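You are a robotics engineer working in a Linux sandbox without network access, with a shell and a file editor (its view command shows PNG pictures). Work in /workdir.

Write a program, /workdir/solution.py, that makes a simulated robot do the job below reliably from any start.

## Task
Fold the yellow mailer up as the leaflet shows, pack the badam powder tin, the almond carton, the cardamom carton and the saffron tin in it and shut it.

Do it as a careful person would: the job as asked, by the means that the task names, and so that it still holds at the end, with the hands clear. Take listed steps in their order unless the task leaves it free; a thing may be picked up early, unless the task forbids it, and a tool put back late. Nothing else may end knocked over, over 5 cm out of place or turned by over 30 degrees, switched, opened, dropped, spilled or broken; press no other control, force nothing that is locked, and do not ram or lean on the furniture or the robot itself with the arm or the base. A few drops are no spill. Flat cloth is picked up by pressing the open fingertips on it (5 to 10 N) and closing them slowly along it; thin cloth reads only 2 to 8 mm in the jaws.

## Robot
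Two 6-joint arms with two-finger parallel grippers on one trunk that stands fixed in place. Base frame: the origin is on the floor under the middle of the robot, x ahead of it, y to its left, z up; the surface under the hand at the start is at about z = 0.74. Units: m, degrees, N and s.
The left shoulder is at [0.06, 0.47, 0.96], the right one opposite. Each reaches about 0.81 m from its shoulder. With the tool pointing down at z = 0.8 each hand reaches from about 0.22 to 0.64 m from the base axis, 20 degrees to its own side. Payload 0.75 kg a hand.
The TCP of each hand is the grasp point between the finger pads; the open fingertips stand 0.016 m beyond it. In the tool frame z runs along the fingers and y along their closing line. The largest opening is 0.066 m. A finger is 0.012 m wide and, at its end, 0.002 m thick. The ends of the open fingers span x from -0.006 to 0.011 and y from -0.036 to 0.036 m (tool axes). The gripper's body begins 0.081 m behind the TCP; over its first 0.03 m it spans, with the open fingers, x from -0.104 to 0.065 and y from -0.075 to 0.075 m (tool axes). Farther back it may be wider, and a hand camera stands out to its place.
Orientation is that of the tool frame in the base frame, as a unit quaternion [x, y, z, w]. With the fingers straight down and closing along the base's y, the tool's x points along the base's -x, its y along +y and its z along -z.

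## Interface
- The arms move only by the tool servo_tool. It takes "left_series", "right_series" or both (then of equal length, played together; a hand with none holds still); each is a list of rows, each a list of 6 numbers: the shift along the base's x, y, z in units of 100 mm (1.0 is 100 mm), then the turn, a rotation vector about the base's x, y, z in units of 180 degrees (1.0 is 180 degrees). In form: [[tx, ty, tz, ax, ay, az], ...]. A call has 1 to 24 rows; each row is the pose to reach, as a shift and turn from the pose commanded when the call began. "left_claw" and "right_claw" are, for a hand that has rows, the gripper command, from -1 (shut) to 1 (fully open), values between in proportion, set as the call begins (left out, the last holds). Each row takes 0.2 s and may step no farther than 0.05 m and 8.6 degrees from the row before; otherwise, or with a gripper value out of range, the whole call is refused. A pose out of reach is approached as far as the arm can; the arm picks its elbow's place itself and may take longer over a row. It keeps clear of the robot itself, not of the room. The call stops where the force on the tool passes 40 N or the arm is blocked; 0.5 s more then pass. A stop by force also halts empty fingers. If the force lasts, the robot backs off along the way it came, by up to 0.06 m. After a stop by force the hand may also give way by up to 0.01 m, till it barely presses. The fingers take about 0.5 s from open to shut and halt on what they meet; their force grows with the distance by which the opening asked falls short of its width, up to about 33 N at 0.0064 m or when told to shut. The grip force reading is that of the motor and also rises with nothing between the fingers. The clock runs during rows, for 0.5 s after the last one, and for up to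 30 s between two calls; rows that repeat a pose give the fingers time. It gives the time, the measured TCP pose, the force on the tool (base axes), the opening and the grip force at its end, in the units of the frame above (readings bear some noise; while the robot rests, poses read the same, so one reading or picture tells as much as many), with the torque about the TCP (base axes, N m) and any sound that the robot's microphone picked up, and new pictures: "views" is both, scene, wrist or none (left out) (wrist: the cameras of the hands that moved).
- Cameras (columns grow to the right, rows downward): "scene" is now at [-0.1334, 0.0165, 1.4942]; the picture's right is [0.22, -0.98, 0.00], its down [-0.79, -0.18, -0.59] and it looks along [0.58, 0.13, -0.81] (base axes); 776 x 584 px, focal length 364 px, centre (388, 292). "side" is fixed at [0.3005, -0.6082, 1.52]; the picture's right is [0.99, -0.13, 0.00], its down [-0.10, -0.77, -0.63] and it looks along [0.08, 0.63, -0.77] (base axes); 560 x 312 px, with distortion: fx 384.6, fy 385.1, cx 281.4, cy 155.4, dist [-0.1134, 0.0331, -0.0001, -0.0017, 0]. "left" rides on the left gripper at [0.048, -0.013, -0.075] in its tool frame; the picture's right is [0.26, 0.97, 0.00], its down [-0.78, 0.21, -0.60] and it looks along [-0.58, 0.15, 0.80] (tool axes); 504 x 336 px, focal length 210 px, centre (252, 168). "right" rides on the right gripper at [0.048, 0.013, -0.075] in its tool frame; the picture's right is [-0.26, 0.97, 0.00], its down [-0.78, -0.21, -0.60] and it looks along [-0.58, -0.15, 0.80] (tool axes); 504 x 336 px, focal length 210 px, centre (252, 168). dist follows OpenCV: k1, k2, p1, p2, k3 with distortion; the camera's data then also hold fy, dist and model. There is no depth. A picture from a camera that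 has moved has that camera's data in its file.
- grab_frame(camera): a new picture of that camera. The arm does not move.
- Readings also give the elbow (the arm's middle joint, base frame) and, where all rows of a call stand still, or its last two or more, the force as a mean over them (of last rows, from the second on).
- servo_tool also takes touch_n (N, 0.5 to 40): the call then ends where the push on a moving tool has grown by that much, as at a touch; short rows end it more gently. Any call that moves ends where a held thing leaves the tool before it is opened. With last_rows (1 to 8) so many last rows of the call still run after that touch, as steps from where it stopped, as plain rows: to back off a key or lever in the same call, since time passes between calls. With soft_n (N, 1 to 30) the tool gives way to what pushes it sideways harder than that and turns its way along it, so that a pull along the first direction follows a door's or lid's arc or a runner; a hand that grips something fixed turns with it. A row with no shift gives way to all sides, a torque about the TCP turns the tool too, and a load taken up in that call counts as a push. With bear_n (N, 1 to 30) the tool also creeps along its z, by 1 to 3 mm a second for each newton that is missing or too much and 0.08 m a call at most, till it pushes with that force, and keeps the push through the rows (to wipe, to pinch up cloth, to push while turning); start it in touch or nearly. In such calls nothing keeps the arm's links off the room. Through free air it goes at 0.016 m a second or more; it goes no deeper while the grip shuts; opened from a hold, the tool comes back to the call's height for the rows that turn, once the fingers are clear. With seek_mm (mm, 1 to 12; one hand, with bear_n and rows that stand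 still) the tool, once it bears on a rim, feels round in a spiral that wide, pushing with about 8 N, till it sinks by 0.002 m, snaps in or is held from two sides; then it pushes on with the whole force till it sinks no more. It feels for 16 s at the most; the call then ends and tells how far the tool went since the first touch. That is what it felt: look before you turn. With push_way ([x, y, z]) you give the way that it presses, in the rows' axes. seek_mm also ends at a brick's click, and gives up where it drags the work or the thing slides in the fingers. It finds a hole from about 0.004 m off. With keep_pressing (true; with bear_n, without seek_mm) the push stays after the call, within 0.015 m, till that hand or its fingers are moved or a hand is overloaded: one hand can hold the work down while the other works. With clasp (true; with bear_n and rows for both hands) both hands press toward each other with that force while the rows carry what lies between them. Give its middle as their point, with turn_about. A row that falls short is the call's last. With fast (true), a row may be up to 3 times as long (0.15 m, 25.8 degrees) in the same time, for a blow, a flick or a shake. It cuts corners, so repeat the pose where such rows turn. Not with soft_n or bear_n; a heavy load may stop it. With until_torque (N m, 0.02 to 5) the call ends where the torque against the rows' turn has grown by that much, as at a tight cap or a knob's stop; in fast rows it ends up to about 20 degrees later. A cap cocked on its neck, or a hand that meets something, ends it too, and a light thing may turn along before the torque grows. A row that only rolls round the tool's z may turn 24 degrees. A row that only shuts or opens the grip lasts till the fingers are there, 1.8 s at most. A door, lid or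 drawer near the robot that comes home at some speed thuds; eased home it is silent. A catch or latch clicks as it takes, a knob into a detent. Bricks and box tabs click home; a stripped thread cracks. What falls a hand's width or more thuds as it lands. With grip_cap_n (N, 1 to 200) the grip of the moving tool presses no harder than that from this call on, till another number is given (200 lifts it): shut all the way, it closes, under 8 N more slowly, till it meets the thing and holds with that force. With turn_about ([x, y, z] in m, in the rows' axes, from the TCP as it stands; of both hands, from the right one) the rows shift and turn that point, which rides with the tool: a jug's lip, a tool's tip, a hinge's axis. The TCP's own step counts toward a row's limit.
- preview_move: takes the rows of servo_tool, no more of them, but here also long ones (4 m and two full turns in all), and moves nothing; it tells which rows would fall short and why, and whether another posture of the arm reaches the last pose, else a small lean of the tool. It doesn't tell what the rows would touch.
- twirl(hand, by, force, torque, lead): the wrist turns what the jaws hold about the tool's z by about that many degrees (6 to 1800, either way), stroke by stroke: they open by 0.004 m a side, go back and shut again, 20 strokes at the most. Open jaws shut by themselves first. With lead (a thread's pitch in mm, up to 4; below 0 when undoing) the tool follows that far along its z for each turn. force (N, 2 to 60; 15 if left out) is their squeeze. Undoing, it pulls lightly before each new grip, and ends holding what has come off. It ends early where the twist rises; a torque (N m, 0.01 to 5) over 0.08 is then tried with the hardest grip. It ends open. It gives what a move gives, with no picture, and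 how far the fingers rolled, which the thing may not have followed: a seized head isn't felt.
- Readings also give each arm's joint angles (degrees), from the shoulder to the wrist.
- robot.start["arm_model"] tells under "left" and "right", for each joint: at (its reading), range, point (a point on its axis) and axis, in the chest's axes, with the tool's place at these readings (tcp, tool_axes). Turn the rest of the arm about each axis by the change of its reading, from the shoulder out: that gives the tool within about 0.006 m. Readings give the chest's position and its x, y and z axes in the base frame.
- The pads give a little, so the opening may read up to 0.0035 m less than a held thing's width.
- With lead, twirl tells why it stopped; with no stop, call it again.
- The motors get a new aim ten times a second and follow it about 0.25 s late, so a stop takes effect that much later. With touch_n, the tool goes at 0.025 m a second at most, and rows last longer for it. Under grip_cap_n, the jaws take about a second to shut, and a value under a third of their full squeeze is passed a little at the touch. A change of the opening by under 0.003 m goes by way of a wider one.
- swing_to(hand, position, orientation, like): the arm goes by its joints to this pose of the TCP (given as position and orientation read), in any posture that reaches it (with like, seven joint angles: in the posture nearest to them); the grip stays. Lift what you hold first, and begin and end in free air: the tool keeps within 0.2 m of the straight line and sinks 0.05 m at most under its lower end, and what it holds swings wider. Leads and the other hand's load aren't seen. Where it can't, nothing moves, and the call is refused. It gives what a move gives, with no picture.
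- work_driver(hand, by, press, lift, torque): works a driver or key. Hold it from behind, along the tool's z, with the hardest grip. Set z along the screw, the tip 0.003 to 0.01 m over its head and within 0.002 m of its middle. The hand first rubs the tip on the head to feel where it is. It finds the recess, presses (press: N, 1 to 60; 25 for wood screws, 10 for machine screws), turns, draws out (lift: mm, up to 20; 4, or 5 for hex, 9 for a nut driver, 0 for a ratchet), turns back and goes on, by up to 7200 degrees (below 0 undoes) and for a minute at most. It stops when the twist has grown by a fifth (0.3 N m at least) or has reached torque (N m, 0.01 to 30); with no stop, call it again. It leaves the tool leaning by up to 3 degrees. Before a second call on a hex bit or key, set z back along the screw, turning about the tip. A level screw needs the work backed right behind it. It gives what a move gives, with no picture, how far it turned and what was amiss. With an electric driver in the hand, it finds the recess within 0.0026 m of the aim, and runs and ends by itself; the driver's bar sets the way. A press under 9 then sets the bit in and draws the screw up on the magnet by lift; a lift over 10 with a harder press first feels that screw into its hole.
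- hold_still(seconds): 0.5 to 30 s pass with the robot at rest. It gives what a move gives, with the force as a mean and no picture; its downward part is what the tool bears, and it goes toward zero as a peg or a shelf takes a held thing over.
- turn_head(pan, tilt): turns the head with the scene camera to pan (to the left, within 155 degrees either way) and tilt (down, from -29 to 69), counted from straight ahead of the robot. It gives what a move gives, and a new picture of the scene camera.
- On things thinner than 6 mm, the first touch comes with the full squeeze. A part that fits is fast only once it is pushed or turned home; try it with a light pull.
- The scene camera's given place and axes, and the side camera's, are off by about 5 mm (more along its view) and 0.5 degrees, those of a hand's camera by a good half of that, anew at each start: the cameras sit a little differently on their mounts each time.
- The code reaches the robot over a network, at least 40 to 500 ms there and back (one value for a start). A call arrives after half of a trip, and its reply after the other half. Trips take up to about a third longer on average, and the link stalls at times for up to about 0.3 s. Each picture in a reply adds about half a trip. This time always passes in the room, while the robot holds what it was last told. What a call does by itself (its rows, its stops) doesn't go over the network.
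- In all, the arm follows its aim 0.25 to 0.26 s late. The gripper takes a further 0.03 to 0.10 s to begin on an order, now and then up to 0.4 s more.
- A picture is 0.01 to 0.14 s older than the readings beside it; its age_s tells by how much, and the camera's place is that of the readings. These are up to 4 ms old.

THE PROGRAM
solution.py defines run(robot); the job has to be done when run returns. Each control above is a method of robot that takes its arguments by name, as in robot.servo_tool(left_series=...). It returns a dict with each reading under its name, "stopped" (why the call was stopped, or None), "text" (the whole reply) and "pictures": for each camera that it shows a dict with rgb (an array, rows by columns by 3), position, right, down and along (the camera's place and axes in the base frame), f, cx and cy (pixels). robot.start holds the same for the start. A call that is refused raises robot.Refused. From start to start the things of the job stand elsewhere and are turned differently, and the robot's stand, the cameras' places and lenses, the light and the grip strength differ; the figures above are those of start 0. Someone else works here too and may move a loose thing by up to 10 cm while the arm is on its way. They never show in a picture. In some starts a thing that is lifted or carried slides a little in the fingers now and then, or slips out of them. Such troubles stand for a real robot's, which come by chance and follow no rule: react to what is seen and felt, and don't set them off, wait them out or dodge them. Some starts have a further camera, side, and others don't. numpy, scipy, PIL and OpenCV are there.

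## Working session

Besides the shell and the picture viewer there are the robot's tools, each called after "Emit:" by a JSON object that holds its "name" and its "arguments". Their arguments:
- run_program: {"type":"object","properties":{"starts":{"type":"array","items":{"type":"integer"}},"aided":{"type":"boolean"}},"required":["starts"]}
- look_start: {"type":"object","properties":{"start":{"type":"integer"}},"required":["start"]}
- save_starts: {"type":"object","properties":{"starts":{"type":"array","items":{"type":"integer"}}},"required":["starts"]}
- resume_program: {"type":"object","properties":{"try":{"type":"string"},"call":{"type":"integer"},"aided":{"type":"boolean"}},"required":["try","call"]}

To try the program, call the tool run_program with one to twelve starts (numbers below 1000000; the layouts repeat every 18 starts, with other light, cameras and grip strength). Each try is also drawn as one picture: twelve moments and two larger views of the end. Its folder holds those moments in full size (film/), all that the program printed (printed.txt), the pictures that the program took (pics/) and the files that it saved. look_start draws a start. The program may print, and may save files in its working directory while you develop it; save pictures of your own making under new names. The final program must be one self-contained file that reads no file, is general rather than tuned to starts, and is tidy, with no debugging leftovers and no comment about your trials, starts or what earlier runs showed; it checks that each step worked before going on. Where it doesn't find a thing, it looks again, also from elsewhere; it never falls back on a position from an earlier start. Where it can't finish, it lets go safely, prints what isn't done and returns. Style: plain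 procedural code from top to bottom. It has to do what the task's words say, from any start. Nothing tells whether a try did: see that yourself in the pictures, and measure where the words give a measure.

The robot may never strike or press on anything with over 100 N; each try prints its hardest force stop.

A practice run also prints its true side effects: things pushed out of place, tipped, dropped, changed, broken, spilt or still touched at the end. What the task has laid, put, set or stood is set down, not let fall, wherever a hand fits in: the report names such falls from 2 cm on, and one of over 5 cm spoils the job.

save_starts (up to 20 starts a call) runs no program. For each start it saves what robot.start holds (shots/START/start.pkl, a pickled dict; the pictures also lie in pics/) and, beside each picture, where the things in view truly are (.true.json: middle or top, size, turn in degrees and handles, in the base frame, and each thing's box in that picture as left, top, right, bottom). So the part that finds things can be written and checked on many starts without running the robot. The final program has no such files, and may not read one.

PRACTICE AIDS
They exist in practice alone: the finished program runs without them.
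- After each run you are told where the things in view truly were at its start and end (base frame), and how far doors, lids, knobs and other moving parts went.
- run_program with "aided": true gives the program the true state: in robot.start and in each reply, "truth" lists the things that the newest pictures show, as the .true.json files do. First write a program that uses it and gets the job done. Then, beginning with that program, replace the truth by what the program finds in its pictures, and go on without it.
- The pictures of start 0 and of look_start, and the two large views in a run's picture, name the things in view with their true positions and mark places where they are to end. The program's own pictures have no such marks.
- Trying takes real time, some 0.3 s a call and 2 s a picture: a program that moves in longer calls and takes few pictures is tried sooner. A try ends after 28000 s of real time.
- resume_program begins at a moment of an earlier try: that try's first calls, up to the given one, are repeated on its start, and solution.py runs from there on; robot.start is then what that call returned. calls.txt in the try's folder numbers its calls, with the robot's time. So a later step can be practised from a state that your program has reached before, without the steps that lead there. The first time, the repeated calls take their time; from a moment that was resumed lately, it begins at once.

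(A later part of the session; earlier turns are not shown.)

Emit:
{"name": "run_program", "arguments": {"starts": [601,602,603,604,605,606,607,608,609,610,611,612]}}

```text
start 601: the program ran to its end; ended at 1206 s after 420 calls; force stops 0; side effects: none; picture: runs/094_start601/film.png
truly, at the start (base frame, m): yellow mailer middle [0.313, -0.042, 0.741], turned -104.0 degrees; badam powder tin middle [0.368, 0.327, 0.753], turned 16.0 degrees; yellow mailer inside top [0.317, -0.043, 0.743], turned -104.0 degrees; almond carton middle [0.535, 0.247, 0.75], turned -34.0 degrees; cardamom carton middle [0.494, -0.319, 0.749], turned -54.0 degrees; saffron tin middle [0.28, -0.326, 0.748], turned 71.0 degrees; yellow mailer left wall top middle [0.355, 0.128, 0.741], turned to 0.0 degrees (shut 90.0, open 0.0); yellow mailer left outer wall middle [0.347, 0.094, 0.741], turned to 0.0 degrees (shut 90.0, open 0.0); yellow mailer left inner wall middle [0.364, 0.161, 0.741], turned to 0.0 degrees (shut 90.0, open 0.0); yellow mailer left front ear middle [0.252, 0.112, 0.741], turned to -0.0 degrees (shut 90.0, open 0.0); yellow mailer left back ear middle [0.44, 0.066, 0.741], turned to 0.0 degrees (shut 90.0, open 0.0); yellow mailer front wall middle [0.218, -0.018, 0.741], turned to 0.0 degrees (shut 90.0, open 0.0); yellow mailer right outer wall middle [0.279, -0.178, 0.741], turned to 0.0 degrees (shut 90.0, open 0.0); yellow mailer right back ear middle [0.375, -0.196, 0.741], turned to 0.0 degrees (shut 90.0, open 0.0); yellow mailer right wall top middle [0.271, -0.211, 0.741], turned to 0.0 degrees (shut 90.0, open 0.0); yellow mailer back wall middle [0.408, -0.065, 0.741], turned to -0.0 degrees (shut 90.0, open 0.0)
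truly, at the end (base frame, m): yellow mailer middle [0.444, -0.006, 0.741], turned -92.0 degrees; badam powder tin middle [0.474, -0.059, 0.756], turned -40.0 degrees; yellow mailer inside top [0.448, -0.006, 0.743], turned -92.0 degrees; almond carton middle [0.448, 0.053, 0.753], turned -5.0 degrees; cardamom carton middle [0.447, -0.003, 0.752], turned -3.0 degrees; saffron tin middle [0.413, -0.053, 0.751], turned 159.0 degrees; yellow mailer left wall top middle [0.447, 0.099, 0.804], turned to 92.9 degrees (shut 90.0, open 0.0); yellow mailer right wall top middle [0.441, -0.111, 0.804], turned to 94.2 degrees (shut 90.0, open 0.0); yellow mailer left outer wall middle [0.447, 0.102, 0.773], turned to 89.6 degrees (shut 90.0, open 0.0); yellow mailer right outer wall middle [0.441, -0.115, 0.773], turned to 89.6 degrees (shut 90.0, open 0.0); yellow mailer left lid wing middle [0.446, 0.091, 0.779], turned to 88.3 degrees (shut 90.0, open 0.0); yellow mailer left front ear middle [0.41, 0.1, 0.772], turned to 89.6 degrees (shut 90.0, open 0.0); yellow mailer left inner wall middle [0.447, 0.096, 0.773], turned to 87.1 degrees (shut 90.0, open 0.0); yellow mailer right front ear middle [0.404, -0.11, 0.772], turned to 89.6 degrees (shut 90.0, open 0.0); yellow mailer right lid wing middle [0.441, -0.104, 0.779], turned to 88.8 degrees (shut 90.0, open 0.0); yellow mailer right inner wall middle [0.441, -0.108, 0.773], turned to 85.3 degrees (shut 90.0, open 0.0)
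truly, parts that move: yellow mailer left wall top turns from 90 (shut) to 0 (open) degrees: 0 at the start, -1 to 99.4 on the way, 92.9 at the end; yellow mailer left outer wall turns from 90 (shut) to 0 (open) degrees: 0 at the start, -4.2 to 93.5 on the way, 89.6 at the end; yellow mailer left inner wall turns from 90 (shut) to 0 (open) degrees: 0 at the start, -0.5 to 109.5 on the way, 87.1 at the end; yellow mailer left front ear turns from 90 (shut) to 0 (open) degrees: -0 at the start, -29.6 to 140.6 on the way, 89.6 at the end; yellow mailer left back ear turns from 90 (shut) to 0 (open) degrees: 0 at the start, -21.6 to 133.7 on the way, 89.6 at the end; yellow mailer front wall turns from 90 (shut) to 0 (open) degrees: 0 at the start, 0 to 147.3 on the way, 88.9 at the end; yellow mailer right outer wall turns from 90 (shut) to 0 (open) degrees: 0 at the start, -3.2 to 90.4 on the way, 89.6 at the end; yellow mailer right back ear turns from 90 (shut) to 0 (open) degrees: 0 at the start, -7.6 to 131.2 on the way, 89.6 at the end
The mailer is folded, packed and shut.

start 602: the program ran to its end; ended at 26 s after 19 calls; force stops 0; side effects: none; picture: runs/094_start602/film.png
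truly, at the start (base frame, m): yellow mailer middle [0.35, 0.03, 0.741], turned -64.0 degrees; badam powder tin middle [0.306, 0.319, 0.753], turned -25.0 degrees; yellow mailer inside top [0.353, 0.032, 0.743], turned -64.0 degrees; almond carton middle [0.435, 0.316, 0.75], turned -34.0 degrees; cardamom carton middle [0.294, -0.233, 0.749], turned 90.0 degrees; saffron tin middle [0.635, -0.344, 0.748], turned -105.0 degrees; yellow mailer left outer wall middle [0.289, 0.156, 0.741], turned to 0.0 degrees (shut 90.0, open 0.0); yellow mailer left wall top middle [0.274, 0.187, 0.741], turned to 0.0 degrees (shut 90.0, open 0.0); yellow mailer left back ear middle [0.378, 0.193, 0.741], turned to 0.0 degrees (shut 90.0, open 0.0); yellow mailer left inner wall middle [0.259, 0.218, 0.741], turned to 0.0 degrees (shut 90.0, open 0.0); yellow mailer left front ear middle [0.204, 0.109, 0.741], turned to -0.0 degrees (shut 90.0, open 0.0); yellow mailer back wall middle [0.438, 0.073, 0.741], turned to -0.0 degrees (shut 90.0, open 0.0); yellow mailer front wall middle [0.262, -0.013, 0.741], turned to 0.0 degrees (shut 90.0, open 0.0); yellow mailer right front ear middle [0.321, -0.134, 0.741], turned to -0.0 degrees (shut 90.0, open 0.0); yellow mailer left lid wing middle [0.474, 0.224, 0.741], turned to 0.0 degrees (shut 90.0, open 0.0); yellow mailer right outer wall middle [0.411, -0.096, 0.741], turned to 0.0 degrees (shut 90.0, open 0.0)
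truly, at the end (base frame, m): yellow mailer middle [0.35, 0.03, 0.741], turned -64.0 degrees; badam powder tin middle [0.306, 0.319, 0.753], turned -25.0 degrees; yellow mailer inside top [0.353, 0.032, 0.743], turned -64.0 degrees; almond carton middle [0.435, 0.316, 0.75], turned -34.0 degrees; cardamom carton middle [0.294, -0.233, 0.749], turned 90.0 degrees; saffron tin middle [0.635, -0.344, 0.748], turned -105.0 degrees; purple t-shirt middle [0.403, -0.573, 0.77], its own corners (two of the hem, then the upper outer ends) [[0.396, -0.517, 0.745], [0.382, -0.543, 0.746], [0.419, -0.65, 0.745], [0.342, -0.495, 0.745]], the middle of its top edge [0.461, -0.535, 0.754], 25% lying open; washing basket middle [0.39, -0.58, 0.762], turned -90.0 degrees; yellow mailer left inner wall middle [0.259, 0.218, 0.741], turned to 0.0 degrees (shut 90.0, open 0.0); yellow mailer left wall top middle [0.274, 0.187, 0.741], turned to 0.0 degrees (shut 90.0, open 0.0); yellow mailer left back ear middle [0.378, 0.193, 0.741], turned to 0.0 degrees (shut 90.0, open 0.0); yellow mailer left lid wing middle [0.474, 0.224, 0.741], turned to 0.0 degrees (shut 90.0, open 0.0); yellow mailer left outer wall middle [0.289, 0.156, 0.741], turned to 0.0 degrees (shut 90.0, open 0.0); yellow mailer right front ear middle [0.321, -0.134, 0.741], turned to -0.0 degrees (shut 90.0, open 0.0); yellow mailer right inner wall middle [0.441, -0.158, 0.741], turned to 0.0 degrees (shut 90.0, open 0.0); yellow mailer right wall top middle [0.426, -0.128, 0.741], turned to 0.0 degrees (shut 90.0, open 0.0)
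truly, parts that move: yellow mailer left outer wall turns from 90 (shut) to 0 (open) degrees: 0 at the start, 0 to 0 on the way, 0 at the end; yellow mailer left wall top turns from 90 (shut) to 0 (open) degrees: 0 at the start, 0 to 0 on the way, 0 at the end; yellow mailer left back ear turns from 90 (shut) to 0 (open) degrees: 0 at the start, 0 to 0 on the way, 0 at the end; yellow mailer left inner wall turns from 90 (shut) to 0 (open) degrees: 0 at the start, 0 to 0 on the way, 0 at the end; yellow mailer left front ear turns from 90 (shut) to 0 (open) degrees: -0 at the start, -0 to -0 on the way, -0 at the end; yellow mailer back wall turns from 90 (shut) to 0 (open) degrees: -0 at the start, -0 to -0 on the way, -0 at the end; yellow mailer front wall turns from 90 (shut) to 0 (open) degrees: 0 at the start, 0 to 0 on the way, 0 at the end; yellow mailer right front ear turns from 90 (shut) to 0 (open) degrees: -0 at the start, -0 to -0 on the way, -0 at the end
Stopped: the mailer was not found. Not done: making room, raising the front and back walls, folding the ears in, rolling the side walls in, packing the goods, shutting the lid

start 603: the program ran to its end; ended at 1470 s after 458 calls; force stops 0; side effects: none; picture: runs/094_start603/film.png
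truly, at the start (base frame, m): yellow mailer middle [0.303, -0.085, 0.741], turned -73.0 degrees; badam powder tin middle [0.275, 0.242, 0.753], turned 80.0 degrees; yellow mailer inside top [0.307, -0.084, 0.743], turned -73.0 degrees; almond carton middle [0.499, 0.194, 0.75], turned 113.0 degrees; cardamom carton middle [0.509, -0.418, 0.749], turned 3.0 degrees; saffron tin middle [0.336, -0.393, 0.748], turned -109.0 degrees; yellow mailer left back ear middle [0.355, 0.072, 0.741], turned to 0.0 degrees (shut 90.0, open 0.0); yellow mailer left outer wall middle [0.261, 0.048, 0.741], turned to 0.0 degrees (shut 90.0, open 0.0); yellow mailer left wall top middle [0.25, 0.082, 0.741], turned to 0.0 degrees (shut 90.0, open 0.0); yellow mailer back wall middle [0.397, -0.056, 0.741], turned to -0.0 degrees (shut 90.0, open 0.0); yellow mailer left lid wing middle [0.454, 0.089, 0.741], turned to 0.0 degrees (shut 90.0, open 0.0); yellow mailer left inner wall middle [0.24, 0.114, 0.741], turned to 0.0 degrees (shut 90.0, open 0.0); yellow mailer lid middle [0.488, -0.027, 0.741], turned to -0.0 degrees (shut 90.0, open 0.0); yellow mailer left front ear middle [0.17, 0.014, 0.741], turned to -0.0 degrees (shut 90.0, open 0.0); yellow mailer front wall middle [0.21, -0.115, 0.741], turned to 0.0 degrees (shut 90.0, open 0.0); yellow mailer right wall top middle [0.355, -0.252, 0.741], turned to 0.0 degrees (shut 90.0, open 0.0)
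truly, at the end (base frame, m): yellow mailer middle [0.444, -0.006, 0.741], turned -92.0 degrees; badam powder tin middle [0.469, -0.06, 0.756], turned 20.0 degrees; yellow mailer inside top [0.448, -0.006, 0.743], turned -92.0 degrees; almond carton middle [0.451, 0.056, 0.753], turned -9.0 degrees; cardamom carton middle [0.448, -0.002, 0.752], turned 177.0 degrees; saffron tin middle [0.413, -0.052, 0.751], turned -50.0 degrees; yellow mailer left wall top middle [0.447, 0.1, 0.804], turned to 92.7 degrees (shut 90.0, open 0.0); yellow mailer right wall top middle [0.441, -0.111, 0.804], turned to 94.4 degrees (shut 90.0, open 0.0); yellow mailer left outer wall middle [0.447, 0.103, 0.773], turned to 89.6 degrees (shut 90.0, open 0.0); yellow mailer right outer wall middle [0.441, -0.114, 0.773], turned to 89.6 degrees (shut 90.0, open 0.0); yellow mailer right front ear middle [0.403, -0.11, 0.773], turned to 89.6 degrees (shut 90.0, open 0.0); yellow mailer left front ear middle [0.41, 0.101, 0.773], turned to 89.6 degrees (shut 90.0, open 0.0); yellow mailer left lid wing middle [0.447, 0.092, 0.779], turned to 88.5 degrees (shut 90.0, open 0.0); yellow mailer right lid wing middle [0.441, -0.103, 0.779], turned to 89.0 degrees (shut 90.0, open 0.0); yellow mailer left inner wall middle [0.447, 0.096, 0.773], turned to 87.1 degrees (shut 90.0, open 0.0); yellow mailer right inner wall middle [0.441, -0.107, 0.773], turned to 85.0 degrees (shut 90.0, open 0.0)
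truly, parts that move: yellow mailer left back ear turns from 90 (shut) to 0 (open) degrees: 0 at the start, -19.5 to 131 on the way, 89.6 at the end; yellow mailer left outer wall turns from 90 (shut) to 0 (open) degrees: 0 at the start, -3 to 92.9 on the way, 89.6 at the end; yellow mailer left wall top turns from 90 (shut) to 0 (open) degrees: 0 at the start, -0.9 to 99.2 on the way, 92.7 at the end; yellow mailer back wall turns from 90 (shut) to 0 (open) degrees: -0 at the start, -0 to 100.5 on the way, 86.7 at the end; yellow mailer left lid wing turns from 90 (shut) to 0 (open) degrees: 0 at the start, -0.5 to 91.1 on the way, 88.5 at the end; yellow mailer left inner wall turns from 90 (shut) to 0 (open) degrees: 0 at the start, 0 to 111.3 on the way, 87.1 at the end; yellow mailer lid turns from 90 (shut) to 0 (open) degrees: -0 at the start, -0.5 to 90.9 on the way, 90.8 at the end; yellow mailer left front ear turns from 90 (shut) to 0 (open) degrees: -0 at the start, -27.7 to 139.8 on the way, 89.6 at the end
The mailer is folded, packed and shut.

start 604: the program ran to its end; ended at 1309 s after 434 calls; force stops 0; side effects: none; picture: runs/094_start604/film.png
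truly, at the start (base frame, m): yellow mailer middle [0.301, -0.082, 0.741], turned -97.0 degrees; badam powder tin middle [0.623, 0.135, 0.753], turned 163.0 degrees; yellow mailer inside top [0.305, -0.082, 0.743], turned -97.0 degrees; almond carton middle [0.458, 0.22, 0.75], turned -21.0 degrees; cardamom carton middle [0.579, -0.295, 0.749], turned 50.0 degrees; saffron tin middle [0.421, -0.409, 0.748], turned 83.0 degrees; yellow mailer left wall top middle [0.321, 0.092, 0.741], turned to 0.0 degrees (shut 90.0, open 0.0); yellow mailer left outer wall middle [0.317, 0.057, 0.741], turned to 0.0 degrees (shut 90.0, open 0.0); yellow mailer left inner wall middle [0.325, 0.126, 0.741], turned to 0.0 degrees (shut 90.0, open 0.0); yellow mailer left back ear middle [0.412, 0.041, 0.741], turned to 0.0 degrees (shut 90.0, open 0.0); yellow mailer left front ear middle [0.22, 0.063, 0.741], turned to -0.0 degrees (shut 90.0, open 0.0); yellow mailer left lid wing middle [0.509, 0.016, 0.741], turned to 0.0 degrees (shut 90.0, open 0.0); yellow mailer back wall middle [0.398, -0.093, 0.741], turned to -0.0 degrees (shut 90.0, open 0.0); yellow mailer front wall middle [0.204, -0.07, 0.741], turned to 0.0 degrees (shut 90.0, open 0.0); yellow mailer right outer wall middle [0.285, -0.221, 0.741], turned to 0.0 degrees (shut 90.0, open 0.0); yellow mailer right wall top middle [0.281, -0.255, 0.741], turned to 0.0 degrees (shut 90.0, open 0.0)
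truly, at the end (base frame, m): yellow mailer middle [0.442, -0.004, 0.742], turned -90.0 degrees; badam powder tin middle [0.473, -0.057, 0.756], turned 111.0 degrees; yellow mailer inside top [0.446, -0.004, 0.743], turned -90.0 degrees; almond carton middle [0.446, 0.057, 0.753], turned 173.0 degrees; cardamom carton middle [0.443, 0.001, 0.752], turned -2.0 degrees; saffron tin middle [0.41, -0.05, 0.751], turned 135.0 degrees; yellow mailer right wall top middle [0.442, -0.109, 0.804], turned to 94.9 degrees (shut 90.0, open 0.0); yellow mailer left wall top middle [0.442, 0.101, 0.804], turned to 93.6 degrees (shut 90.0, open 0.0); yellow mailer right outer wall middle [0.442, -0.112, 0.773], turned to 89.6 degrees (shut 90.0, open 0.0); yellow mailer left outer wall middle [0.442, 0.105, 0.773], turned to 89.6 degrees (shut 90.0, open 0.0); yellow mailer right front ear middle [0.405, -0.109, 0.772], turned to 89.6 degrees (shut 90.0, open 0.0); yellow mailer right lid wing middle [0.442, -0.101, 0.779], turned to 88.5 degrees (shut 90.0, open 0.0); yellow mailer right inner wall middle [0.442, -0.105, 0.773], turned to 85.0 degrees (shut 90.0, open 0.0); yellow mailer left front ear middle [0.405, 0.101, 0.772], turned to 89.6 degrees (shut 90.0, open 0.0); yellow mailer left lid wing middle [0.441, 0.094, 0.779], turned to 88.8 degrees (shut 90.0, open 0.0); yellow mailer left inner wall middle [0.442, 0.098, 0.773], turned to 85.9 degrees (shut 90.0, open 0.0)
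truly, parts that move: yellow mailer left wall top turns from 90 (shut) to 0 (open) degrees: 0 at the start, -0.9 to 99.4 on the way, 93.6 at the end; yellow mailer left outer wall turns from 90 (shut) to 0 (open) degrees: 0 at the start, -4 to 93.6 on the way, 89.6 at the end; yellow mailer left inner wall turns from 90 (shut) to 0 (open) degrees: 0 at the start, 0 to 108.5 on the way, 85.9 at the end; yellow mailer left back ear turns from 90 (shut) to 0 (open) degrees: 0 at the start, -22.2 to 131 on the way, 89.6 at the end; yellow mailer left front ear turns from 90 (shut) to 0 (open) degrees: -0 at the start, -29.3 to 140.5 on the way, 89.6 at the end; yellow mailer left lid wing turns from 90 (shut) to 0 (open) degrees: 0 at the start, -0.4 to 91.3 on the way, 88.8 at the end; yellow mailer back wall turns from 90 (shut) to 0 (open) degrees: -0 at the start, -0 to 100.8 on the way, 86.5 at the end; yellow mailer front wall turns from 90 (shut) to 0 (open) degrees: 0 at the start, 0 to 147.3 on the way, 89.1 at the end
The mailer is folded, packed and shut.

start 605: the program ran to its end; ended at 1308 s after 440 calls; force stops 0; side effects: none; picture: runs/094_start605/film.png
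truly, at the start (base frame, m): yellow mailer middle [0.315, -0.056, 0.741], turned -74.0 degrees; badam powder tin middle [0.356, 0.249, 0.753], turned -62.0 degrees; yellow mailer inside top [0.319, -0.054, 0.743], turned -74.0 degrees; almond carton middle [0.504, 0.233, 0.75], turned 94.0 degrees; cardamom carton middle [0.509, -0.289, 0.749], turned -153.0 degrees; saffron tin middle [0.37, -0.375, 0.748], turned 129.0 degrees; yellow mailer left back ear middle [0.372, 0.1, 0.741], turned to 0.0 degrees (shut 90.0, open 0.0); yellow mailer left wall top middle [0.268, 0.113, 0.741], turned to 0.0 degrees (shut 90.0, open 0.0); yellow mailer left outer wall middle [0.277, 0.079, 0.741], turned to 0.0 degrees (shut 90.0, open 0.0); yellow mailer left inner wall middle [0.259, 0.146, 0.741], turned to 0.0 degrees (shut 90.0, open 0.0); yellow mailer left lid wing middle [0.471, 0.113, 0.741], turned to 0.0 degrees (shut 90.0, open 0.0); yellow mailer back wall middle [0.41, -0.029, 0.741], turned to -0.0 degrees (shut 90.0, open 0.0); yellow mailer left front ear middle [0.186, 0.048, 0.741], turned to -0.0 degrees (shut 90.0, open 0.0); yellow mailer lid middle [0.502, -0.003, 0.741], turned to -0.0 degrees (shut 90.0, open 0.0); yellow mailer right wall top middle [0.362, -0.224, 0.741], turned to 0.0 degrees (shut 90.0, open 0.0); yellow mailer right inner wall middle [0.372, -0.257, 0.741], turned to 0.0 degrees (shut 90.0, open 0.0)
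truly, at the end (base frame, m): yellow mailer middle [0.446, 0.002, 0.741], turned -89.0 degrees; yellow mailer inside top [0.45, 0.002, 0.743], turned -89.0 degrees; almond carton middle [0.45, 0.061, 0.753], turned 175.0 degrees; cardamom carton middle [0.451, 0.006, 0.752], turned -1.0 degrees; saffron tin middle [0.418, -0.044, 0.751], turned -171.0 degrees; yellow mailer right wall top middle [0.447, -0.103, 0.804], turned to 94.0 degrees (shut 90.0, open 0.0); yellow mailer left wall top middle [0.444, 0.107, 0.804], turned to 92.7 degrees (shut 90.0, open 0.0); yellow mailer right outer wall middle [0.447, -0.106, 0.773], turned to 89.6 degrees (shut 90.0, open 0.0); yellow mailer left outer wall middle [0.444, 0.111, 0.773], turned to 89.6 degrees (shut 90.0, open 0.0); yellow mailer right front ear middle [0.41, -0.103, 0.772], turned to 89.6 degrees (shut 90.0, open 0.0); yellow mailer right lid wing middle [0.446, -0.096, 0.779], turned to 88.4 degrees (shut 90.0, open 0.0); yellow mailer left front ear middle [0.407, 0.107, 0.772], turned to 89.6 degrees (shut 90.0, open 0.0); yellow mailer left lid wing middle [0.444, 0.1, 0.779], turned to 88.4 degrees (shut 90.0, open 0.0); yellow mailer right inner wall middle [0.447, -0.1, 0.773], turned to 86.0 degrees (shut 90.0, open 0.0); yellow mailer left inner wall middle [0.444, 0.104, 0.773], turned to 87.2 degrees (shut 90.0, open 0.0); yellow mailer right back ear middle [0.483, -0.103, 0.771], turned to 89.6 degrees (shut 90.0, open 0.0)
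truly, parts that move: yellow mailer left back ear turns from 90 (shut) to 0 (open) degrees: 0 at the start, -22.5 to 130.8 on the way, 89.6 at the end; yellow mailer left wall top turns from 90 (shut) to 0 (open) degrees: 0 at the start, -0.9 to 99.5 on the way, 92.7 at the end; yellow mailer left outer wall turns from 90 (shut) to 0 (open) degrees: 0 at the start, -5.3 to 93.3 on the way, 89.6 at the end; yellow mailer left inner wall turns from 90 (shut) to 0 (open) degrees: 0 at the start, -0.1 to 110.2 on the way, 87.2 at the end; yellow mailer left lid wing turns from 90 (shut) to 0 (open) degrees: 0 at the start, -0.2 to 91.2 on the way, 88.4 at the end; yellow mailer back wall turns from 90 (shut) to 0 (open) degrees: -0 at the start, -0 to 100.7 on the way, 86.2 at the end; yellow mailer left front ear turns from 90 (shut) to 0 (open) degrees: -0 at the start, -35.8 to 141.2 on the way, 89.6 at the end; yellow mailer lid turns from 90 (shut) to 0 (open) degrees: -0 at the start, -0.7 to 90.9 on the way, 90.8 at the end
The mailer is folded, packed and shut.

start 606: the program ran to its end; ended at 1210 s after 409 calls; force stops 0; side effects: none; picture: runs/094_start606/film.png
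truly, at the start (base frame, m): yellow mailer middle [0.319, 0.048, 0.741], turned -99.0 degrees; badam powder tin middle [0.33, 0.346, 0.753], turned -143.0 degrees; yellow mailer inside top [0.323, 0.047, 0.743], turned -99.0 degrees; almond carton middle [0.553, 0.246, 0.75], turned 149.0 degrees; cardamom carton middle [0.538, -0.277, 0.749], turned 51.0 degrees; saffron tin middle [0.346, -0.323, 0.748], turned -17.0 degrees; yellow mailer left wall top middle [0.348, 0.22, 0.741], turned to 0.0 degrees (shut 90.0, open 0.0); yellow mailer left inner wall middle [0.354, 0.254, 0.741], turned to 0.0 degrees (shut 90.0, open 0.0); yellow mailer left outer wall middle [0.342, 0.186, 0.741], turned to 0.0 degrees (shut 90.0, open 0.0); yellow mailer right wall top middle [0.291, -0.125, 0.741], turned to 0.0 degrees (shut 90.0, open 0.0); yellow mailer right outer wall middle [0.297, -0.09, 0.741], turned to 0.0 degrees (shut 90.0, open 0.0); yellow mailer left back ear middle [0.437, 0.165, 0.741], turned to 0.0 degrees (shut 90.0, open 0.0); yellow mailer right inner wall middle [0.285, -0.159, 0.741], turned to 0.0 degrees (shut 90.0, open 0.0); yellow mailer right back ear middle [0.393, -0.101, 0.741], turned to 0.0 degrees (shut 90.0, open 0.0); yellow mailer left front ear middle [0.246, 0.197, 0.741], turned to -0.0 degrees (shut 90.0, open 0.0); yellow mailer right front ear middle [0.202, -0.069, 0.741], turned to -0.0 degrees (shut 90.0, open 0.0)
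truly, at the end (base frame, m): yellow mailer middle [0.436, -0.005, 0.741], turned -91.0 degrees; badam powder tin middle [0.465, -0.058, 0.756], turned 164.0 degrees; yellow mailer inside top [0.44, -0.005, 0.743], turned -91.0 degrees; almond carton middle [0.441, 0.055, 0.753], turned 175.0 degrees; cardamom carton middle [0.438, -0.001, 0.752], turned 179.0 degrees; saffron tin middle [0.405, -0.052, 0.751], turned 43.0 degrees; yellow mailer left wall top middle [0.437, 0.1, 0.804], turned to 92.3 degrees (shut 90.0, open 0.0); yellow mailer right wall top middle [0.435, -0.11, 0.804], turned to 94.0 degrees (shut 90.0, open 0.0); yellow mailer left outer wall middle [0.437, 0.104, 0.773], turned to 89.6 degrees (shut 90.0, open 0.0); yellow mailer right outer wall middle [0.435, -0.113, 0.773], turned to 89.6 degrees (shut 90.0, open 0.0); yellow mailer left lid wing middle [0.437, 0.093, 0.779], turned to 88.5 degrees (shut 90.0, open 0.0); yellow mailer left front ear middle [0.4, 0.101, 0.773], turned to 89.6 degrees (shut 90.0, open 0.0); yellow mailer left inner wall middle [0.437, 0.097, 0.773], turned to 87.5 degrees (shut 90.0, open 0.0); yellow mailer right front ear middle [0.398, -0.11, 0.773], turned to 89.6 degrees (shut 90.0, open 0.0); yellow mailer right lid wing middle [0.435, -0.102, 0.779], turned to 88.8 degrees (shut 90.0, open 0.0); yellow mailer right inner wall middle [0.435, -0.106, 0.773], turned to 85.6 degrees (shut 90.0, open 0.0)
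truly, parts that move: yellow mailer left wall top turns from 90 (shut) to 0 (open) degrees: 0 at the start, -0.8 to 99.2 on the way, 92.3 at the end; yellow mailer left inner wall turns from 90 (shut) to 0 (open) degrees: 0 at the start, 0 to 110.6 on the way, 87.5 at the end; yellow mailer left outer wall turns from 90 (shut) to 0 (open) degrees: 0 at the start, -3.7 to 93.3 on the way, 89.6 at the end; yellow mailer right wall top turns from 90 (shut) to 0 (open) degrees: 0 at the start, -0.1 to 99.3 on the way, 94 at the end; yellow mailer right outer wall turns from 90 (shut) to 0 (open) degrees: 0 at the start, -2.1 to 90.4 on the way, 89.6 at the end; yellow mailer left back ear turns from 90 (shut) to 0 (open) degrees: 0 at the start, -20.7 to 132.5 on the way, 89.5 at the end; yellow mailer right inner wall turns from 90 (shut) to 0 (open) degrees: 0 at the start, 0 to 109.4 on the way, 85.6 at the end; yellow mailer right back ear turns from 90 (shut) to 0 (open) degrees: 0 at the start, -7.8 to 132.6 on the way, 89.6 at the end
The mailer is folded, packed and shut.

start 607: the program ran to its end; ended at 1527 s after 555 calls; force stops 3, the hardest at 40 N; side effects: none; picture: runs/094_start607/film.png
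truly, at the start (base frame, m): yellow mailer middle [0.322, -0.011, 0.741], turned -83.0 degrees; badam powder tin middle [0.375, 0.282, 0.753], turned 122.0 degrees; yellow mailer inside top [0.326, -0.011, 0.743], turned -83.0 degrees; almond carton middle [0.599, 0.227, 0.75], turned 6.0 degrees; cardamom carton middle [0.347, -0.328, 0.749], turned 124.0 degrees; saffron tin middle [0.517, -0.237, 0.748], turned -144.0 degrees; yellow mailer left outer wall middle [0.304, 0.128, 0.741], turned to 0.0 degrees (shut 90.0, open 0.0); yellow mailer left wall top middle [0.299, 0.162, 0.741], turned to 0.0 degrees (shut 90.0, open 0.0); yellow mailer left back ear middle [0.4, 0.135, 0.741], turned to 0.0 degrees (shut 90.0, open 0.0); yellow mailer left inner wall middle [0.295, 0.196, 0.741], turned to 0.0 degrees (shut 90.0, open 0.0); yellow mailer left front ear middle [0.208, 0.11, 0.741], turned to -0.0 degrees (shut 90.0, open 0.0); yellow mailer back wall middle [0.419, 0.002, 0.741], turned to -0.0 degrees (shut 90.0, open 0.0); yellow mailer right outer wall middle [0.34, -0.15, 0.741], turned to 0.0 degrees (shut 90.0, open 0.0); yellow mailer right wall top middle [0.345, -0.184, 0.741], turned to 0.0 degrees (shut 90.0, open 0.0); yellow mailer right front ear middle [0.244, -0.157, 0.741], turned to -0.0 degrees (shut 90.0, open 0.0); yellow mailer right inner wall middle [0.349, -0.218, 0.741], turned to 0.0 degrees (shut 90.0, open 0.0)
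truly, at the end (base frame, m): yellow mailer middle [0.439, 0.002, 0.741], turned -91.0 degrees; badam powder tin middle [0.464, -0.052, 0.756], turned 66.0 degrees; yellow mailer inside top [0.443, 0.002, 0.743], turned -91.0 degrees; almond carton middle [0.443, 0.06, 0.753], turned -6.0 degrees; cardamom carton middle [0.439, 0.005, 0.752], turned 179.0 degrees; saffron tin middle [0.407, -0.044, 0.751], turned -100.0 degrees; yellow mailer left wall top middle [0.441, 0.107, 0.804], turned to 92.0 degrees (shut 90.0, open 0.0); yellow mailer right wall top middle [0.437, -0.103, 0.804], turned to 93.9 degrees (shut 90.0, open 0.0); yellow mailer left outer wall middle [0.441, 0.11, 0.773], turned to 89.6 degrees (shut 90.0, open 0.0); yellow mailer right outer wall middle [0.437, -0.107, 0.773], turned to 89.6 degrees (shut 90.0, open 0.0); yellow mailer left lid wing middle [0.44, 0.099, 0.779], turned to 88.6 degrees (shut 90.0, open 0.0); yellow mailer left inner wall middle [0.441, 0.103, 0.773], turned to 87.8 degrees (shut 90.0, open 0.0); yellow mailer left front ear middle [0.404, 0.108, 0.772], turned to 89.6 degrees (shut 90.0, open 0.0); yellow mailer right lid wing middle [0.437, -0.096, 0.779], turned to 88.5 degrees (shut 90.0, open 0.0); yellow mailer right front ear middle [0.4, -0.103, 0.772], turned to 89.6 degrees (shut 90.0, open 0.0); yellow mailer right inner wall middle [0.437, -0.1, 0.773], turned to 85.9 degrees (shut 90.0, open 0.0)
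truly, parts that move: yellow mailer left outer wall turns from 90 (shut) to 0 (open) degrees: 0 at the start, -2.3 to 93.9 on the way, 89.6 at the end; yellow mailer left wall top turns from 90 (shut) to 0 (open) degrees: 0 at the start, -0.8 to 98.9 on the way, 92 at the end; yellow mailer left back ear turns from 90 (shut) to 0 (open) degrees: 0 at the start, -17.9 to 132.7 on the way, 89.5 at the end; yellow mailer left inner wall turns from 90 (shut) to 0 (open) degrees: 0 at the start, -0.1 to 112.8 on the way, 87.8 at the end; yellow mailer left front ear turns from 90 (shut) to 0 (open) degrees: -0 at the start, -26.5 to 141.8 on the way, 89.6 at the end; yellow mailer back wall turns from 90 (shut) to 0 (open) degrees: -0 at the start, -0 to 100.7 on the way, 85.4 at the end; yellow mailer right outer wall turns from 90 (shut) to 0 (open) degrees: 0 at the start, -2.1 to 90.4 on the way, 89.6 at the end; yellow mailer right wall top turns from 90 (shut) to 0 (open) degrees: 0 at the start, -0.2 to 98.9 on the way, 93.9 at the end
The mailer is folded, packed and shut.

start 608: the program ran to its end; ended at 1296 s after 433 calls; force stops 0; side effects: none; picture: runs/094_start608/film.png
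truly, at the start (base frame, m): yellow mailer middle [0.339, 0.005, 0.741], turned -64.0 degrees; badam powder tin middle [0.575, 0.305, 0.753], turned -108.0 degrees; yellow mailer inside top [0.343, 0.007, 0.743], turned -64.0 degrees; almond carton middle [0.371, 0.324, 0.75], turned -172.0 degrees; cardamom carton middle [0.521, -0.273, 0.749], turned 70.0 degrees; saffron tin middle [0.432, -0.308, 0.748], turned -47.0 degrees; yellow mailer left back ear middle [0.366, 0.169, 0.741], turned to 0.0 degrees (shut 90.0, open 0.0); yellow mailer left lid wing middle [0.461, 0.2, 0.741], turned to 0.0 degrees (shut 90.0, open 0.0); yellow mailer back wall middle [0.427, 0.049, 0.741], turned to -0.0 degrees (shut 90.0, open 0.0); yellow mailer left outer wall middle [0.277, 0.131, 0.741], turned to 0.0 degrees (shut 90.0, open 0.0); yellow mailer left wall top middle [0.261, 0.162, 0.741], turned to 0.0 degrees (shut 90.0, open 0.0); yellow mailer lid middle [0.513, 0.092, 0.741], turned to -0.0 degrees (shut 90.0, open 0.0); yellow mailer left inner wall middle [0.246, 0.193, 0.741], turned to 0.0 degrees (shut 90.0, open 0.0); yellow mailer right front ear middle [0.312, -0.158, 0.741], turned to -0.0 degrees (shut 90.0, open 0.0); yellow mailer tuck flap middle [0.597, 0.133, 0.741], turned to -0.0 degrees (shut 90.0, open 0.0); yellow mailer left front ear middle [0.193, 0.083, 0.741], turned to -0.0 degrees (shut 90.0, open 0.0)
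truly, at the end (base frame, m): yellow mailer middle [0.439, 0.005, 0.741], turned -89.0 degrees; badam powder tin middle [0.471, -0.047, 0.756], turned -139.0 degrees; yellow mailer inside top [0.443, 0.005, 0.743], turned -89.0 degrees; almond carton middle [0.441, 0.066, 0.753], turned -4.0 degrees; cardamom carton middle [0.438, 0.009, 0.752], turned 180.0 degrees; saffron tin middle [0.409, -0.043, 0.751], turned 15.0 degrees; yellow mailer left wall top middle [0.437, 0.11, 0.804], turned to 92.6 degrees (shut 90.0, open 0.0); yellow mailer right wall top middle [0.441, -0.101, 0.804], turned to 94.0 degrees (shut 90.0, open 0.0); yellow mailer left outer wall middle [0.437, 0.113, 0.773], turned to 89.6 degrees (shut 90.0, open 0.0); yellow mailer right outer wall middle [0.441, -0.104, 0.773], turned to 89.6 degrees (shut 90.0, open 0.0); yellow mailer left lid wing middle [0.437, 0.102, 0.779], turned to 88.3 degrees (shut 90.0, open 0.0); yellow mailer right front ear middle [0.403, -0.101, 0.773], turned to 89.6 degrees (shut 90.0, open 0.0); yellow mailer right lid wing middle [0.44, -0.093, 0.779], turned to 88.7 degrees (shut 90.0, open 0.0); yellow mailer left front ear middle [0.399, 0.109, 0.773], turned to 89.6 degrees (shut 90.0, open 0.0); yellow mailer left inner wall middle [0.437, 0.106, 0.773], turned to 87.4 degrees (shut 90.0, open 0.0); yellow mailer right inner wall middle [0.441, -0.097, 0.773], turned to 85.7 degrees (shut 90.0, open 0.0)
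truly, parts that move: yellow mailer left back ear turns from 90 (shut) to 0 (open) degrees: 0 at the start, -20.8 to 131.3 on the way, 89.6 at the end; yellow mailer left lid wing turns from 90 (shut) to 0 (open) degrees: 0 at the start, -0.3 to 91.3 on the way, 88.3 at the end; yellow mailer back wall turns from 90 (shut) to 0 (open) degrees: -0 at the start, -0 to 101 on the way, 85.9 at the end; yellow mailer left outer wall turns from 90 (shut) to 0 (open) degrees: 0 at the start, -3.1 to 93.5 on the way, 89.6 at the end; yellow mailer left wall top turns from 90 (shut) to 0 (open) degrees: 0 at the start, -0.8 to 99.5 on the way, 92.6 at the end; yellow mailer lid turns from 90 (shut) to 0 (open) degrees: -0 at the start, -0.7 to 90.9 on the way, 90.8 at the end; yellow mailer left inner wall turns from 90 (shut) to 0 (open) degrees: 0 at the start, 0 to 109 on the way, 87.4 at the end; yellow mailer right front ear turns from 90 (shut) to 0 (open) degrees: -0 at the start, -29.2 to 140.5 on the way, 89.6 at the end
The mailer is folded, packed and shut.

start 609: the program ran to its end; ended at 1430 s after 463 calls; force stops 0; side effects: none; picture: runs/094_start609/film.png
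truly, at the start (base frame, m): yellow mailer middle [0.311, -0.006, 0.741], turned -69.0 degrees; badam powder tin middle [0.264, 0.335, 0.753], turned 123.0 degrees; yellow mailer inside top [0.314, -0.005, 0.743], turned -69.0 degrees; almond carton middle [0.445, 0.293, 0.75], turned -65.0 degrees; cardamom carton middle [0.252, -0.267, 0.749], turned 162.0 degrees; saffron tin middle [0.508, -0.212, 0.748], turned 41.0 degrees; yellow mailer right outer wall middle [0.361, -0.137, 0.741], turned to 0.0 degrees (shut 90.0, open 0.0); yellow mailer right wall top middle [0.373, -0.169, 0.741], turned to 0.0 degrees (shut 90.0, open 0.0); yellow mailer right front ear middle [0.269, -0.167, 0.741], turned to -0.0 degrees (shut 90.0, open 0.0); yellow mailer right inner wall middle [0.386, -0.201, 0.741], turned to 0.0 degrees (shut 90.0, open 0.0); yellow mailer right back ear middle [0.449, -0.097, 0.741], turned to 0.0 degrees (shut 90.0, open 0.0); yellow mailer front wall middle [0.219, -0.041, 0.741], turned to 0.0 degrees (shut 90.0, open 0.0); yellow mailer left back ear middle [0.353, 0.154, 0.741], turned to 0.0 degrees (shut 90.0, open 0.0); yellow mailer back wall middle [0.402, 0.029, 0.741], turned to -0.0 degrees (shut 90.0, open 0.0); yellow mailer left outer wall middle [0.261, 0.125, 0.741], turned to 0.0 degrees (shut 90.0, open 0.0); yellow mailer left wall top middle [0.248, 0.157, 0.741], turned to 0.0 degrees (shut 90.0, open 0.0)
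truly, at the end (base frame, m): yellow mailer middle [0.434, 0.007, 0.741], turned -91.0 degrees; badam powder tin middle [0.457, -0.047, 0.756], turned 38.0 degrees; yellow mailer inside top [0.438, 0.007, 0.743], turned -91.0 degrees; almond carton middle [0.434, 0.067, 0.753], turned 176.0 degrees; cardamom carton middle [0.433, 0.01, 0.752], turned -1.0 degrees; saffron tin middle [0.399, -0.042, 0.751], turned 85.0 degrees; yellow mailer left wall top middle [0.435, 0.113, 0.804], turned to 93.0 degrees (shut 90.0, open 0.0); yellow mailer right wall top middle [0.432, -0.098, 0.804], turned to 93.8 degrees (shut 90.0, open 0.0); yellow mailer left outer wall middle [0.435, 0.116, 0.773], turned to 89.6 degrees (shut 90.0, open 0.0); yellow mailer right outer wall middle [0.432, -0.101, 0.773], turned to 89.6 degrees (shut 90.0, open 0.0); yellow mailer left lid wing middle [0.435, 0.105, 0.779], turned to 88.9 degrees (shut 90.0, open 0.0); yellow mailer left front ear middle [0.398, 0.113, 0.772], turned to 89.6 degrees (shut 90.0, open 0.0); yellow mailer right lid wing middle [0.432, -0.09, 0.779], turned to 88.0 degrees (shut 90.0, open 0.0); yellow mailer left inner wall middle [0.435, 0.109, 0.773], turned to 86.5 degrees (shut 90.0, open 0.0); yellow mailer right front ear middle [0.396, -0.097, 0.772], turned to 89.6 degrees (shut 90.0, open 0.0); yellow mailer right inner wall middle [0.432, -0.094, 0.773], turned to 86.5 degrees (shut 90.0, open 0.0)
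truly, parts that move: yellow mailer right outer wall turns from 90 (shut) to 0 (open) degrees: 0 at the start, -4.2 to 90.4 on the way, 89.6 at the end; yellow mailer right wall top turns from 90 (shut) to 0 (open) degrees: 0 at the start, -0.8 to 99.5 on the way, 93.8 at the end; yellow mailer right front ear turns from 90 (shut) to 0 (open) degrees: -0 at the start, -34.3 to 141 on the way, 89.6 at the end; yellow mailer right inner wall turns from 90 (shut) to 0 (open) degrees: 0 at the start, -0.4 to 110.5 on the way, 86.5 at the end; yellow mailer right back ear turns from 90 (shut) to 0 (open) degrees: 0 at the start, -8.3 to 131.2 on the way, 89.6 at the end; yellow mailer front wall turns from 90 (shut) to 0 (open) degrees: 0 at the start, 0 to 148.5 on the way, 89.6 at the end; yellow mailer left back ear turns from 90 (shut) to 0 (open) degrees: 0 at the start, -20.9 to 132.9 on the way, 89.5 at the end; yellow mailer back wall turns from 90 (shut) to 0 (open) degrees: -0 at the start, -0 to 100.5 on the way, 85.4 at the end
The mailer is folded, packed and shut.

start 610: the program ran to its end; ended at 1204 s after 406 calls; force stops 0; side effects: none; picture: runs/094_start610/film.png
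truly, at the start (base frame, m): yellow mailer middle [0.331, 0.026, 0.741], turned -68.0 degrees; badam powder tin middle [0.35, 0.29, 0.753], turned 107.0 degrees; yellow mailer inside top [0.335, 0.028, 0.743], turned -68.0 degrees; almond carton middle [0.537, 0.329, 0.75], turned -40.0 degrees; cardamom carton middle [0.512, -0.318, 0.749], turned -51.0 degrees; saffron tin middle [0.263, -0.301, 0.748], turned 75.0 degrees; yellow mailer right front ear middle [0.292, -0.135, 0.741], turned to -0.0 degrees (shut 90.0, open 0.0); yellow mailer right wall top middle [0.396, -0.136, 0.741], turned to 0.0 degrees (shut 90.0, open 0.0); yellow mailer right outer wall middle [0.383, -0.103, 0.741], turned to 0.0 degrees (shut 90.0, open 0.0); yellow mailer right inner wall middle [0.409, -0.168, 0.741], turned to 0.0 degrees (shut 90.0, open 0.0); yellow mailer left outer wall middle [0.278, 0.156, 0.741], turned to 0.0 degrees (shut 90.0, open 0.0); yellow mailer left back ear middle [0.37, 0.188, 0.741], turned to 0.0 degrees (shut 90.0, open 0.0); yellow mailer left wall top middle [0.265, 0.189, 0.741], turned to 0.0 degrees (shut 90.0, open 0.0); yellow mailer left inner wall middle [0.252, 0.22, 0.741], turned to 0.0 degrees (shut 90.0, open 0.0); yellow mailer back wall middle [0.422, 0.063, 0.741], turned to -0.0 degrees (shut 90.0, open 0.0); yellow mailer left front ear middle [0.191, 0.115, 0.741], turned to -0.0 degrees (shut 90.0, open 0.0)
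truly, at the end (base frame, m): yellow mailer middle [0.434, 0.004, 0.741], turned -90.0 degrees; badam powder tin middle [0.463, -0.049, 0.756], turned 52.0 degrees; yellow mailer inside top [0.438, 0.004, 0.743], turned -90.0 degrees; almond carton middle [0.439, 0.064, 0.753], turned 174.0 degrees; cardamom carton middle [0.435, 0.009, 0.752], turned 0.0 degrees; saffron tin middle [0.402, -0.042, 0.751], turned -105.0 degrees; yellow mailer left wall top middle [0.433, 0.109, 0.804], turned to 92.8 degrees (shut 90.0, open 0.0); yellow mailer right wall top middle [0.435, -0.101, 0.804], turned to 93.6 degrees (shut 90.0, open 0.0); yellow mailer left outer wall middle [0.433, 0.112, 0.773], turned to 89.6 degrees (shut 90.0, open 0.0); yellow mailer right outer wall middle [0.435, -0.105, 0.773], turned to 89.6 degrees (shut 90.0, open 0.0); yellow mailer left front ear middle [0.395, 0.109, 0.773], turned to 89.6 degrees (shut 90.0, open 0.0); yellow mailer left lid wing middle [0.433, 0.101, 0.779], turned to 88.6 degrees (shut 90.0, open 0.0); yellow mailer left inner wall middle [0.433, 0.106, 0.773], turned to 87.0 degrees (shut 90.0, open 0.0); yellow mailer right lid wing middle [0.434, -0.094, 0.779], turned to 88.3 degrees (shut 90.0, open 0.0); yellow mailer right front ear middle [0.397, -0.102, 0.773], turned to 89.6 degrees (shut 90.0, open 0.0); yellow mailer right inner wall middle [0.435, -0.098, 0.773], turned to 86.4 degrees (shut 90.0, open 0.0)
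truly, parts that move: yellow mailer right front ear turns from 90 (shut) to 0 (open) degrees: -0 at the start, -30 to 140.9 on the way, 89.6 at the end; yellow mailer right wall top turns from 90 (shut) to 0 (open) degrees: 0 at the start, -1.1 to 99.4 on the way, 93.6 at the end; yellow mailer right outer wall turns from 90 (shut) to 0 (open) degrees: 0 at the start, -3.8 to 90.4 on the way, 89.6 at the end; yellow mailer right inner wall turns from 90 (shut) to 0 (open) degrees: 0 at the start, -0.6 to 110.5 on the way, 86.4 at the end; yellow mailer left outer wall turns from 90 (shut) to 0 (open) degrees: 0 at the start, -3.5 to 93.2 on the way, 89.6 at the end; yellow mailer left back ear turns from 90 (shut) to 0 (open) degrees: 0 at the start, -20.1 to 133.1 on the way, 89.5 at the end; yellow mailer left wall top turns from 90 (shut) to 0 (open) degrees: 0 at the start, -0.8 to 99.3 on the way, 92.8 at the end; yellow mailer left inner wall turns from 90 (shut) to 0 (open) degrees: 0 at the start, -0.1 to 110.4 on the way, 87 at the end
The mailer is folded, packed and shut.

start 611: the program ran to its end; ended at 1184 s after 396 calls; force stops 0; side effects: none; picture: runs/094_start611/film.png
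truly, at the start (base frame, m): yellow mailer middle [0.321, -0.003, 0.741], turned -98.0 degrees; badam powder tin middle [0.38, 0.342, 0.753], turned 95.0 degrees; yellow mailer inside top [0.325, -0.004, 0.743], turned -98.0 degrees; almond carton middle [0.575, 0.343, 0.75], turned 0.0 degrees; cardamom carton middle [0.383, -0.333, 0.749], turned 102.0 degrees; saffron tin middle [0.276, -0.314, 0.748], turned -88.0 degrees; yellow mailer left outer wall middle [0.341, 0.135, 0.741], turned to 0.0 degrees (shut 90.0, open 0.0); yellow mailer left wall top middle [0.346, 0.17, 0.741], turned to 0.0 degrees (shut 90.0, open 0.0); yellow mailer left inner wall middle [0.351, 0.204, 0.741], turned to 0.0 degrees (shut 90.0, open 0.0); yellow mailer left front ear middle [0.245, 0.144, 0.741], turned to -0.0 degrees (shut 90.0, open 0.0); yellow mailer left back ear middle [0.436, 0.116, 0.741], turned to 0.0 degrees (shut 90.0, open 0.0); yellow mailer right outer wall middle [0.301, -0.142, 0.741], turned to 0.0 degrees (shut 90.0, open 0.0); yellow mailer right wall top middle [0.296, -0.176, 0.741], turned to 0.0 degrees (shut 90.0, open 0.0); yellow mailer right back ear middle [0.397, -0.151, 0.741], turned to 0.0 degrees (shut 90.0, open 0.0); yellow mailer right inner wall middle [0.291, -0.21, 0.741], turned to 0.0 degrees (shut 90.0, open 0.0); yellow mailer right front ear middle [0.206, -0.123, 0.741], turned to -0.0 degrees (shut 90.0, open 0.0)
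truly, at the end (base frame, m): yellow mailer middle [0.444, -0.006, 0.741], turned -92.0 degrees; badam powder tin middle [0.473, -0.058, 0.756], turned 38.0 degrees; yellow mailer inside top [0.448, -0.006, 0.743], turned -92.0 degrees; almond carton middle [0.619, 0.266, 0.75], turned 1.0 degrees; cardamom carton middle [0.447, -0.002, 0.752], turned 178.0 degrees; saffron tin middle [0.413, -0.053, 0.751], turned 1.0 degrees; yellow mailer left wall top middle [0.447, 0.099, 0.804], turned to 93.7 degrees (shut 90.0, open 0.0); yellow mailer right wall top middle [0.441, -0.111, 0.804], turned to 94.6 degrees (shut 90.0, open 0.0); yellow mailer left outer wall middle [0.447, 0.102, 0.773], turned to 89.6 degrees (shut 90.0, open 0.0); yellow mailer left front ear middle [0.409, 0.1, 0.773], turned to 89.6 degrees (shut 90.0, open 0.0); yellow mailer left lid wing middle [0.446, 0.091, 0.779], turned to 88.9 degrees (shut 90.0, open 0.0); yellow mailer right outer wall middle [0.441, -0.115, 0.773], turned to 89.6 degrees (shut 90.0, open 0.0); yellow mailer left inner wall middle [0.447, 0.095, 0.773], turned to 85.7 degrees (shut 90.0, open 0.0); yellow mailer right lid wing middle [0.441, -0.104, 0.779], turned to 88.8 degrees (shut 90.0, open 0.0); yellow mailer right front ear middle [0.403, -0.11, 0.773], turned to 89.6 degrees (shut 90.0, open 0.0); yellow mailer right inner wall middle [0.441, -0.108, 0.773], turned to 84.9 degrees (shut 90.0, open 0.0)
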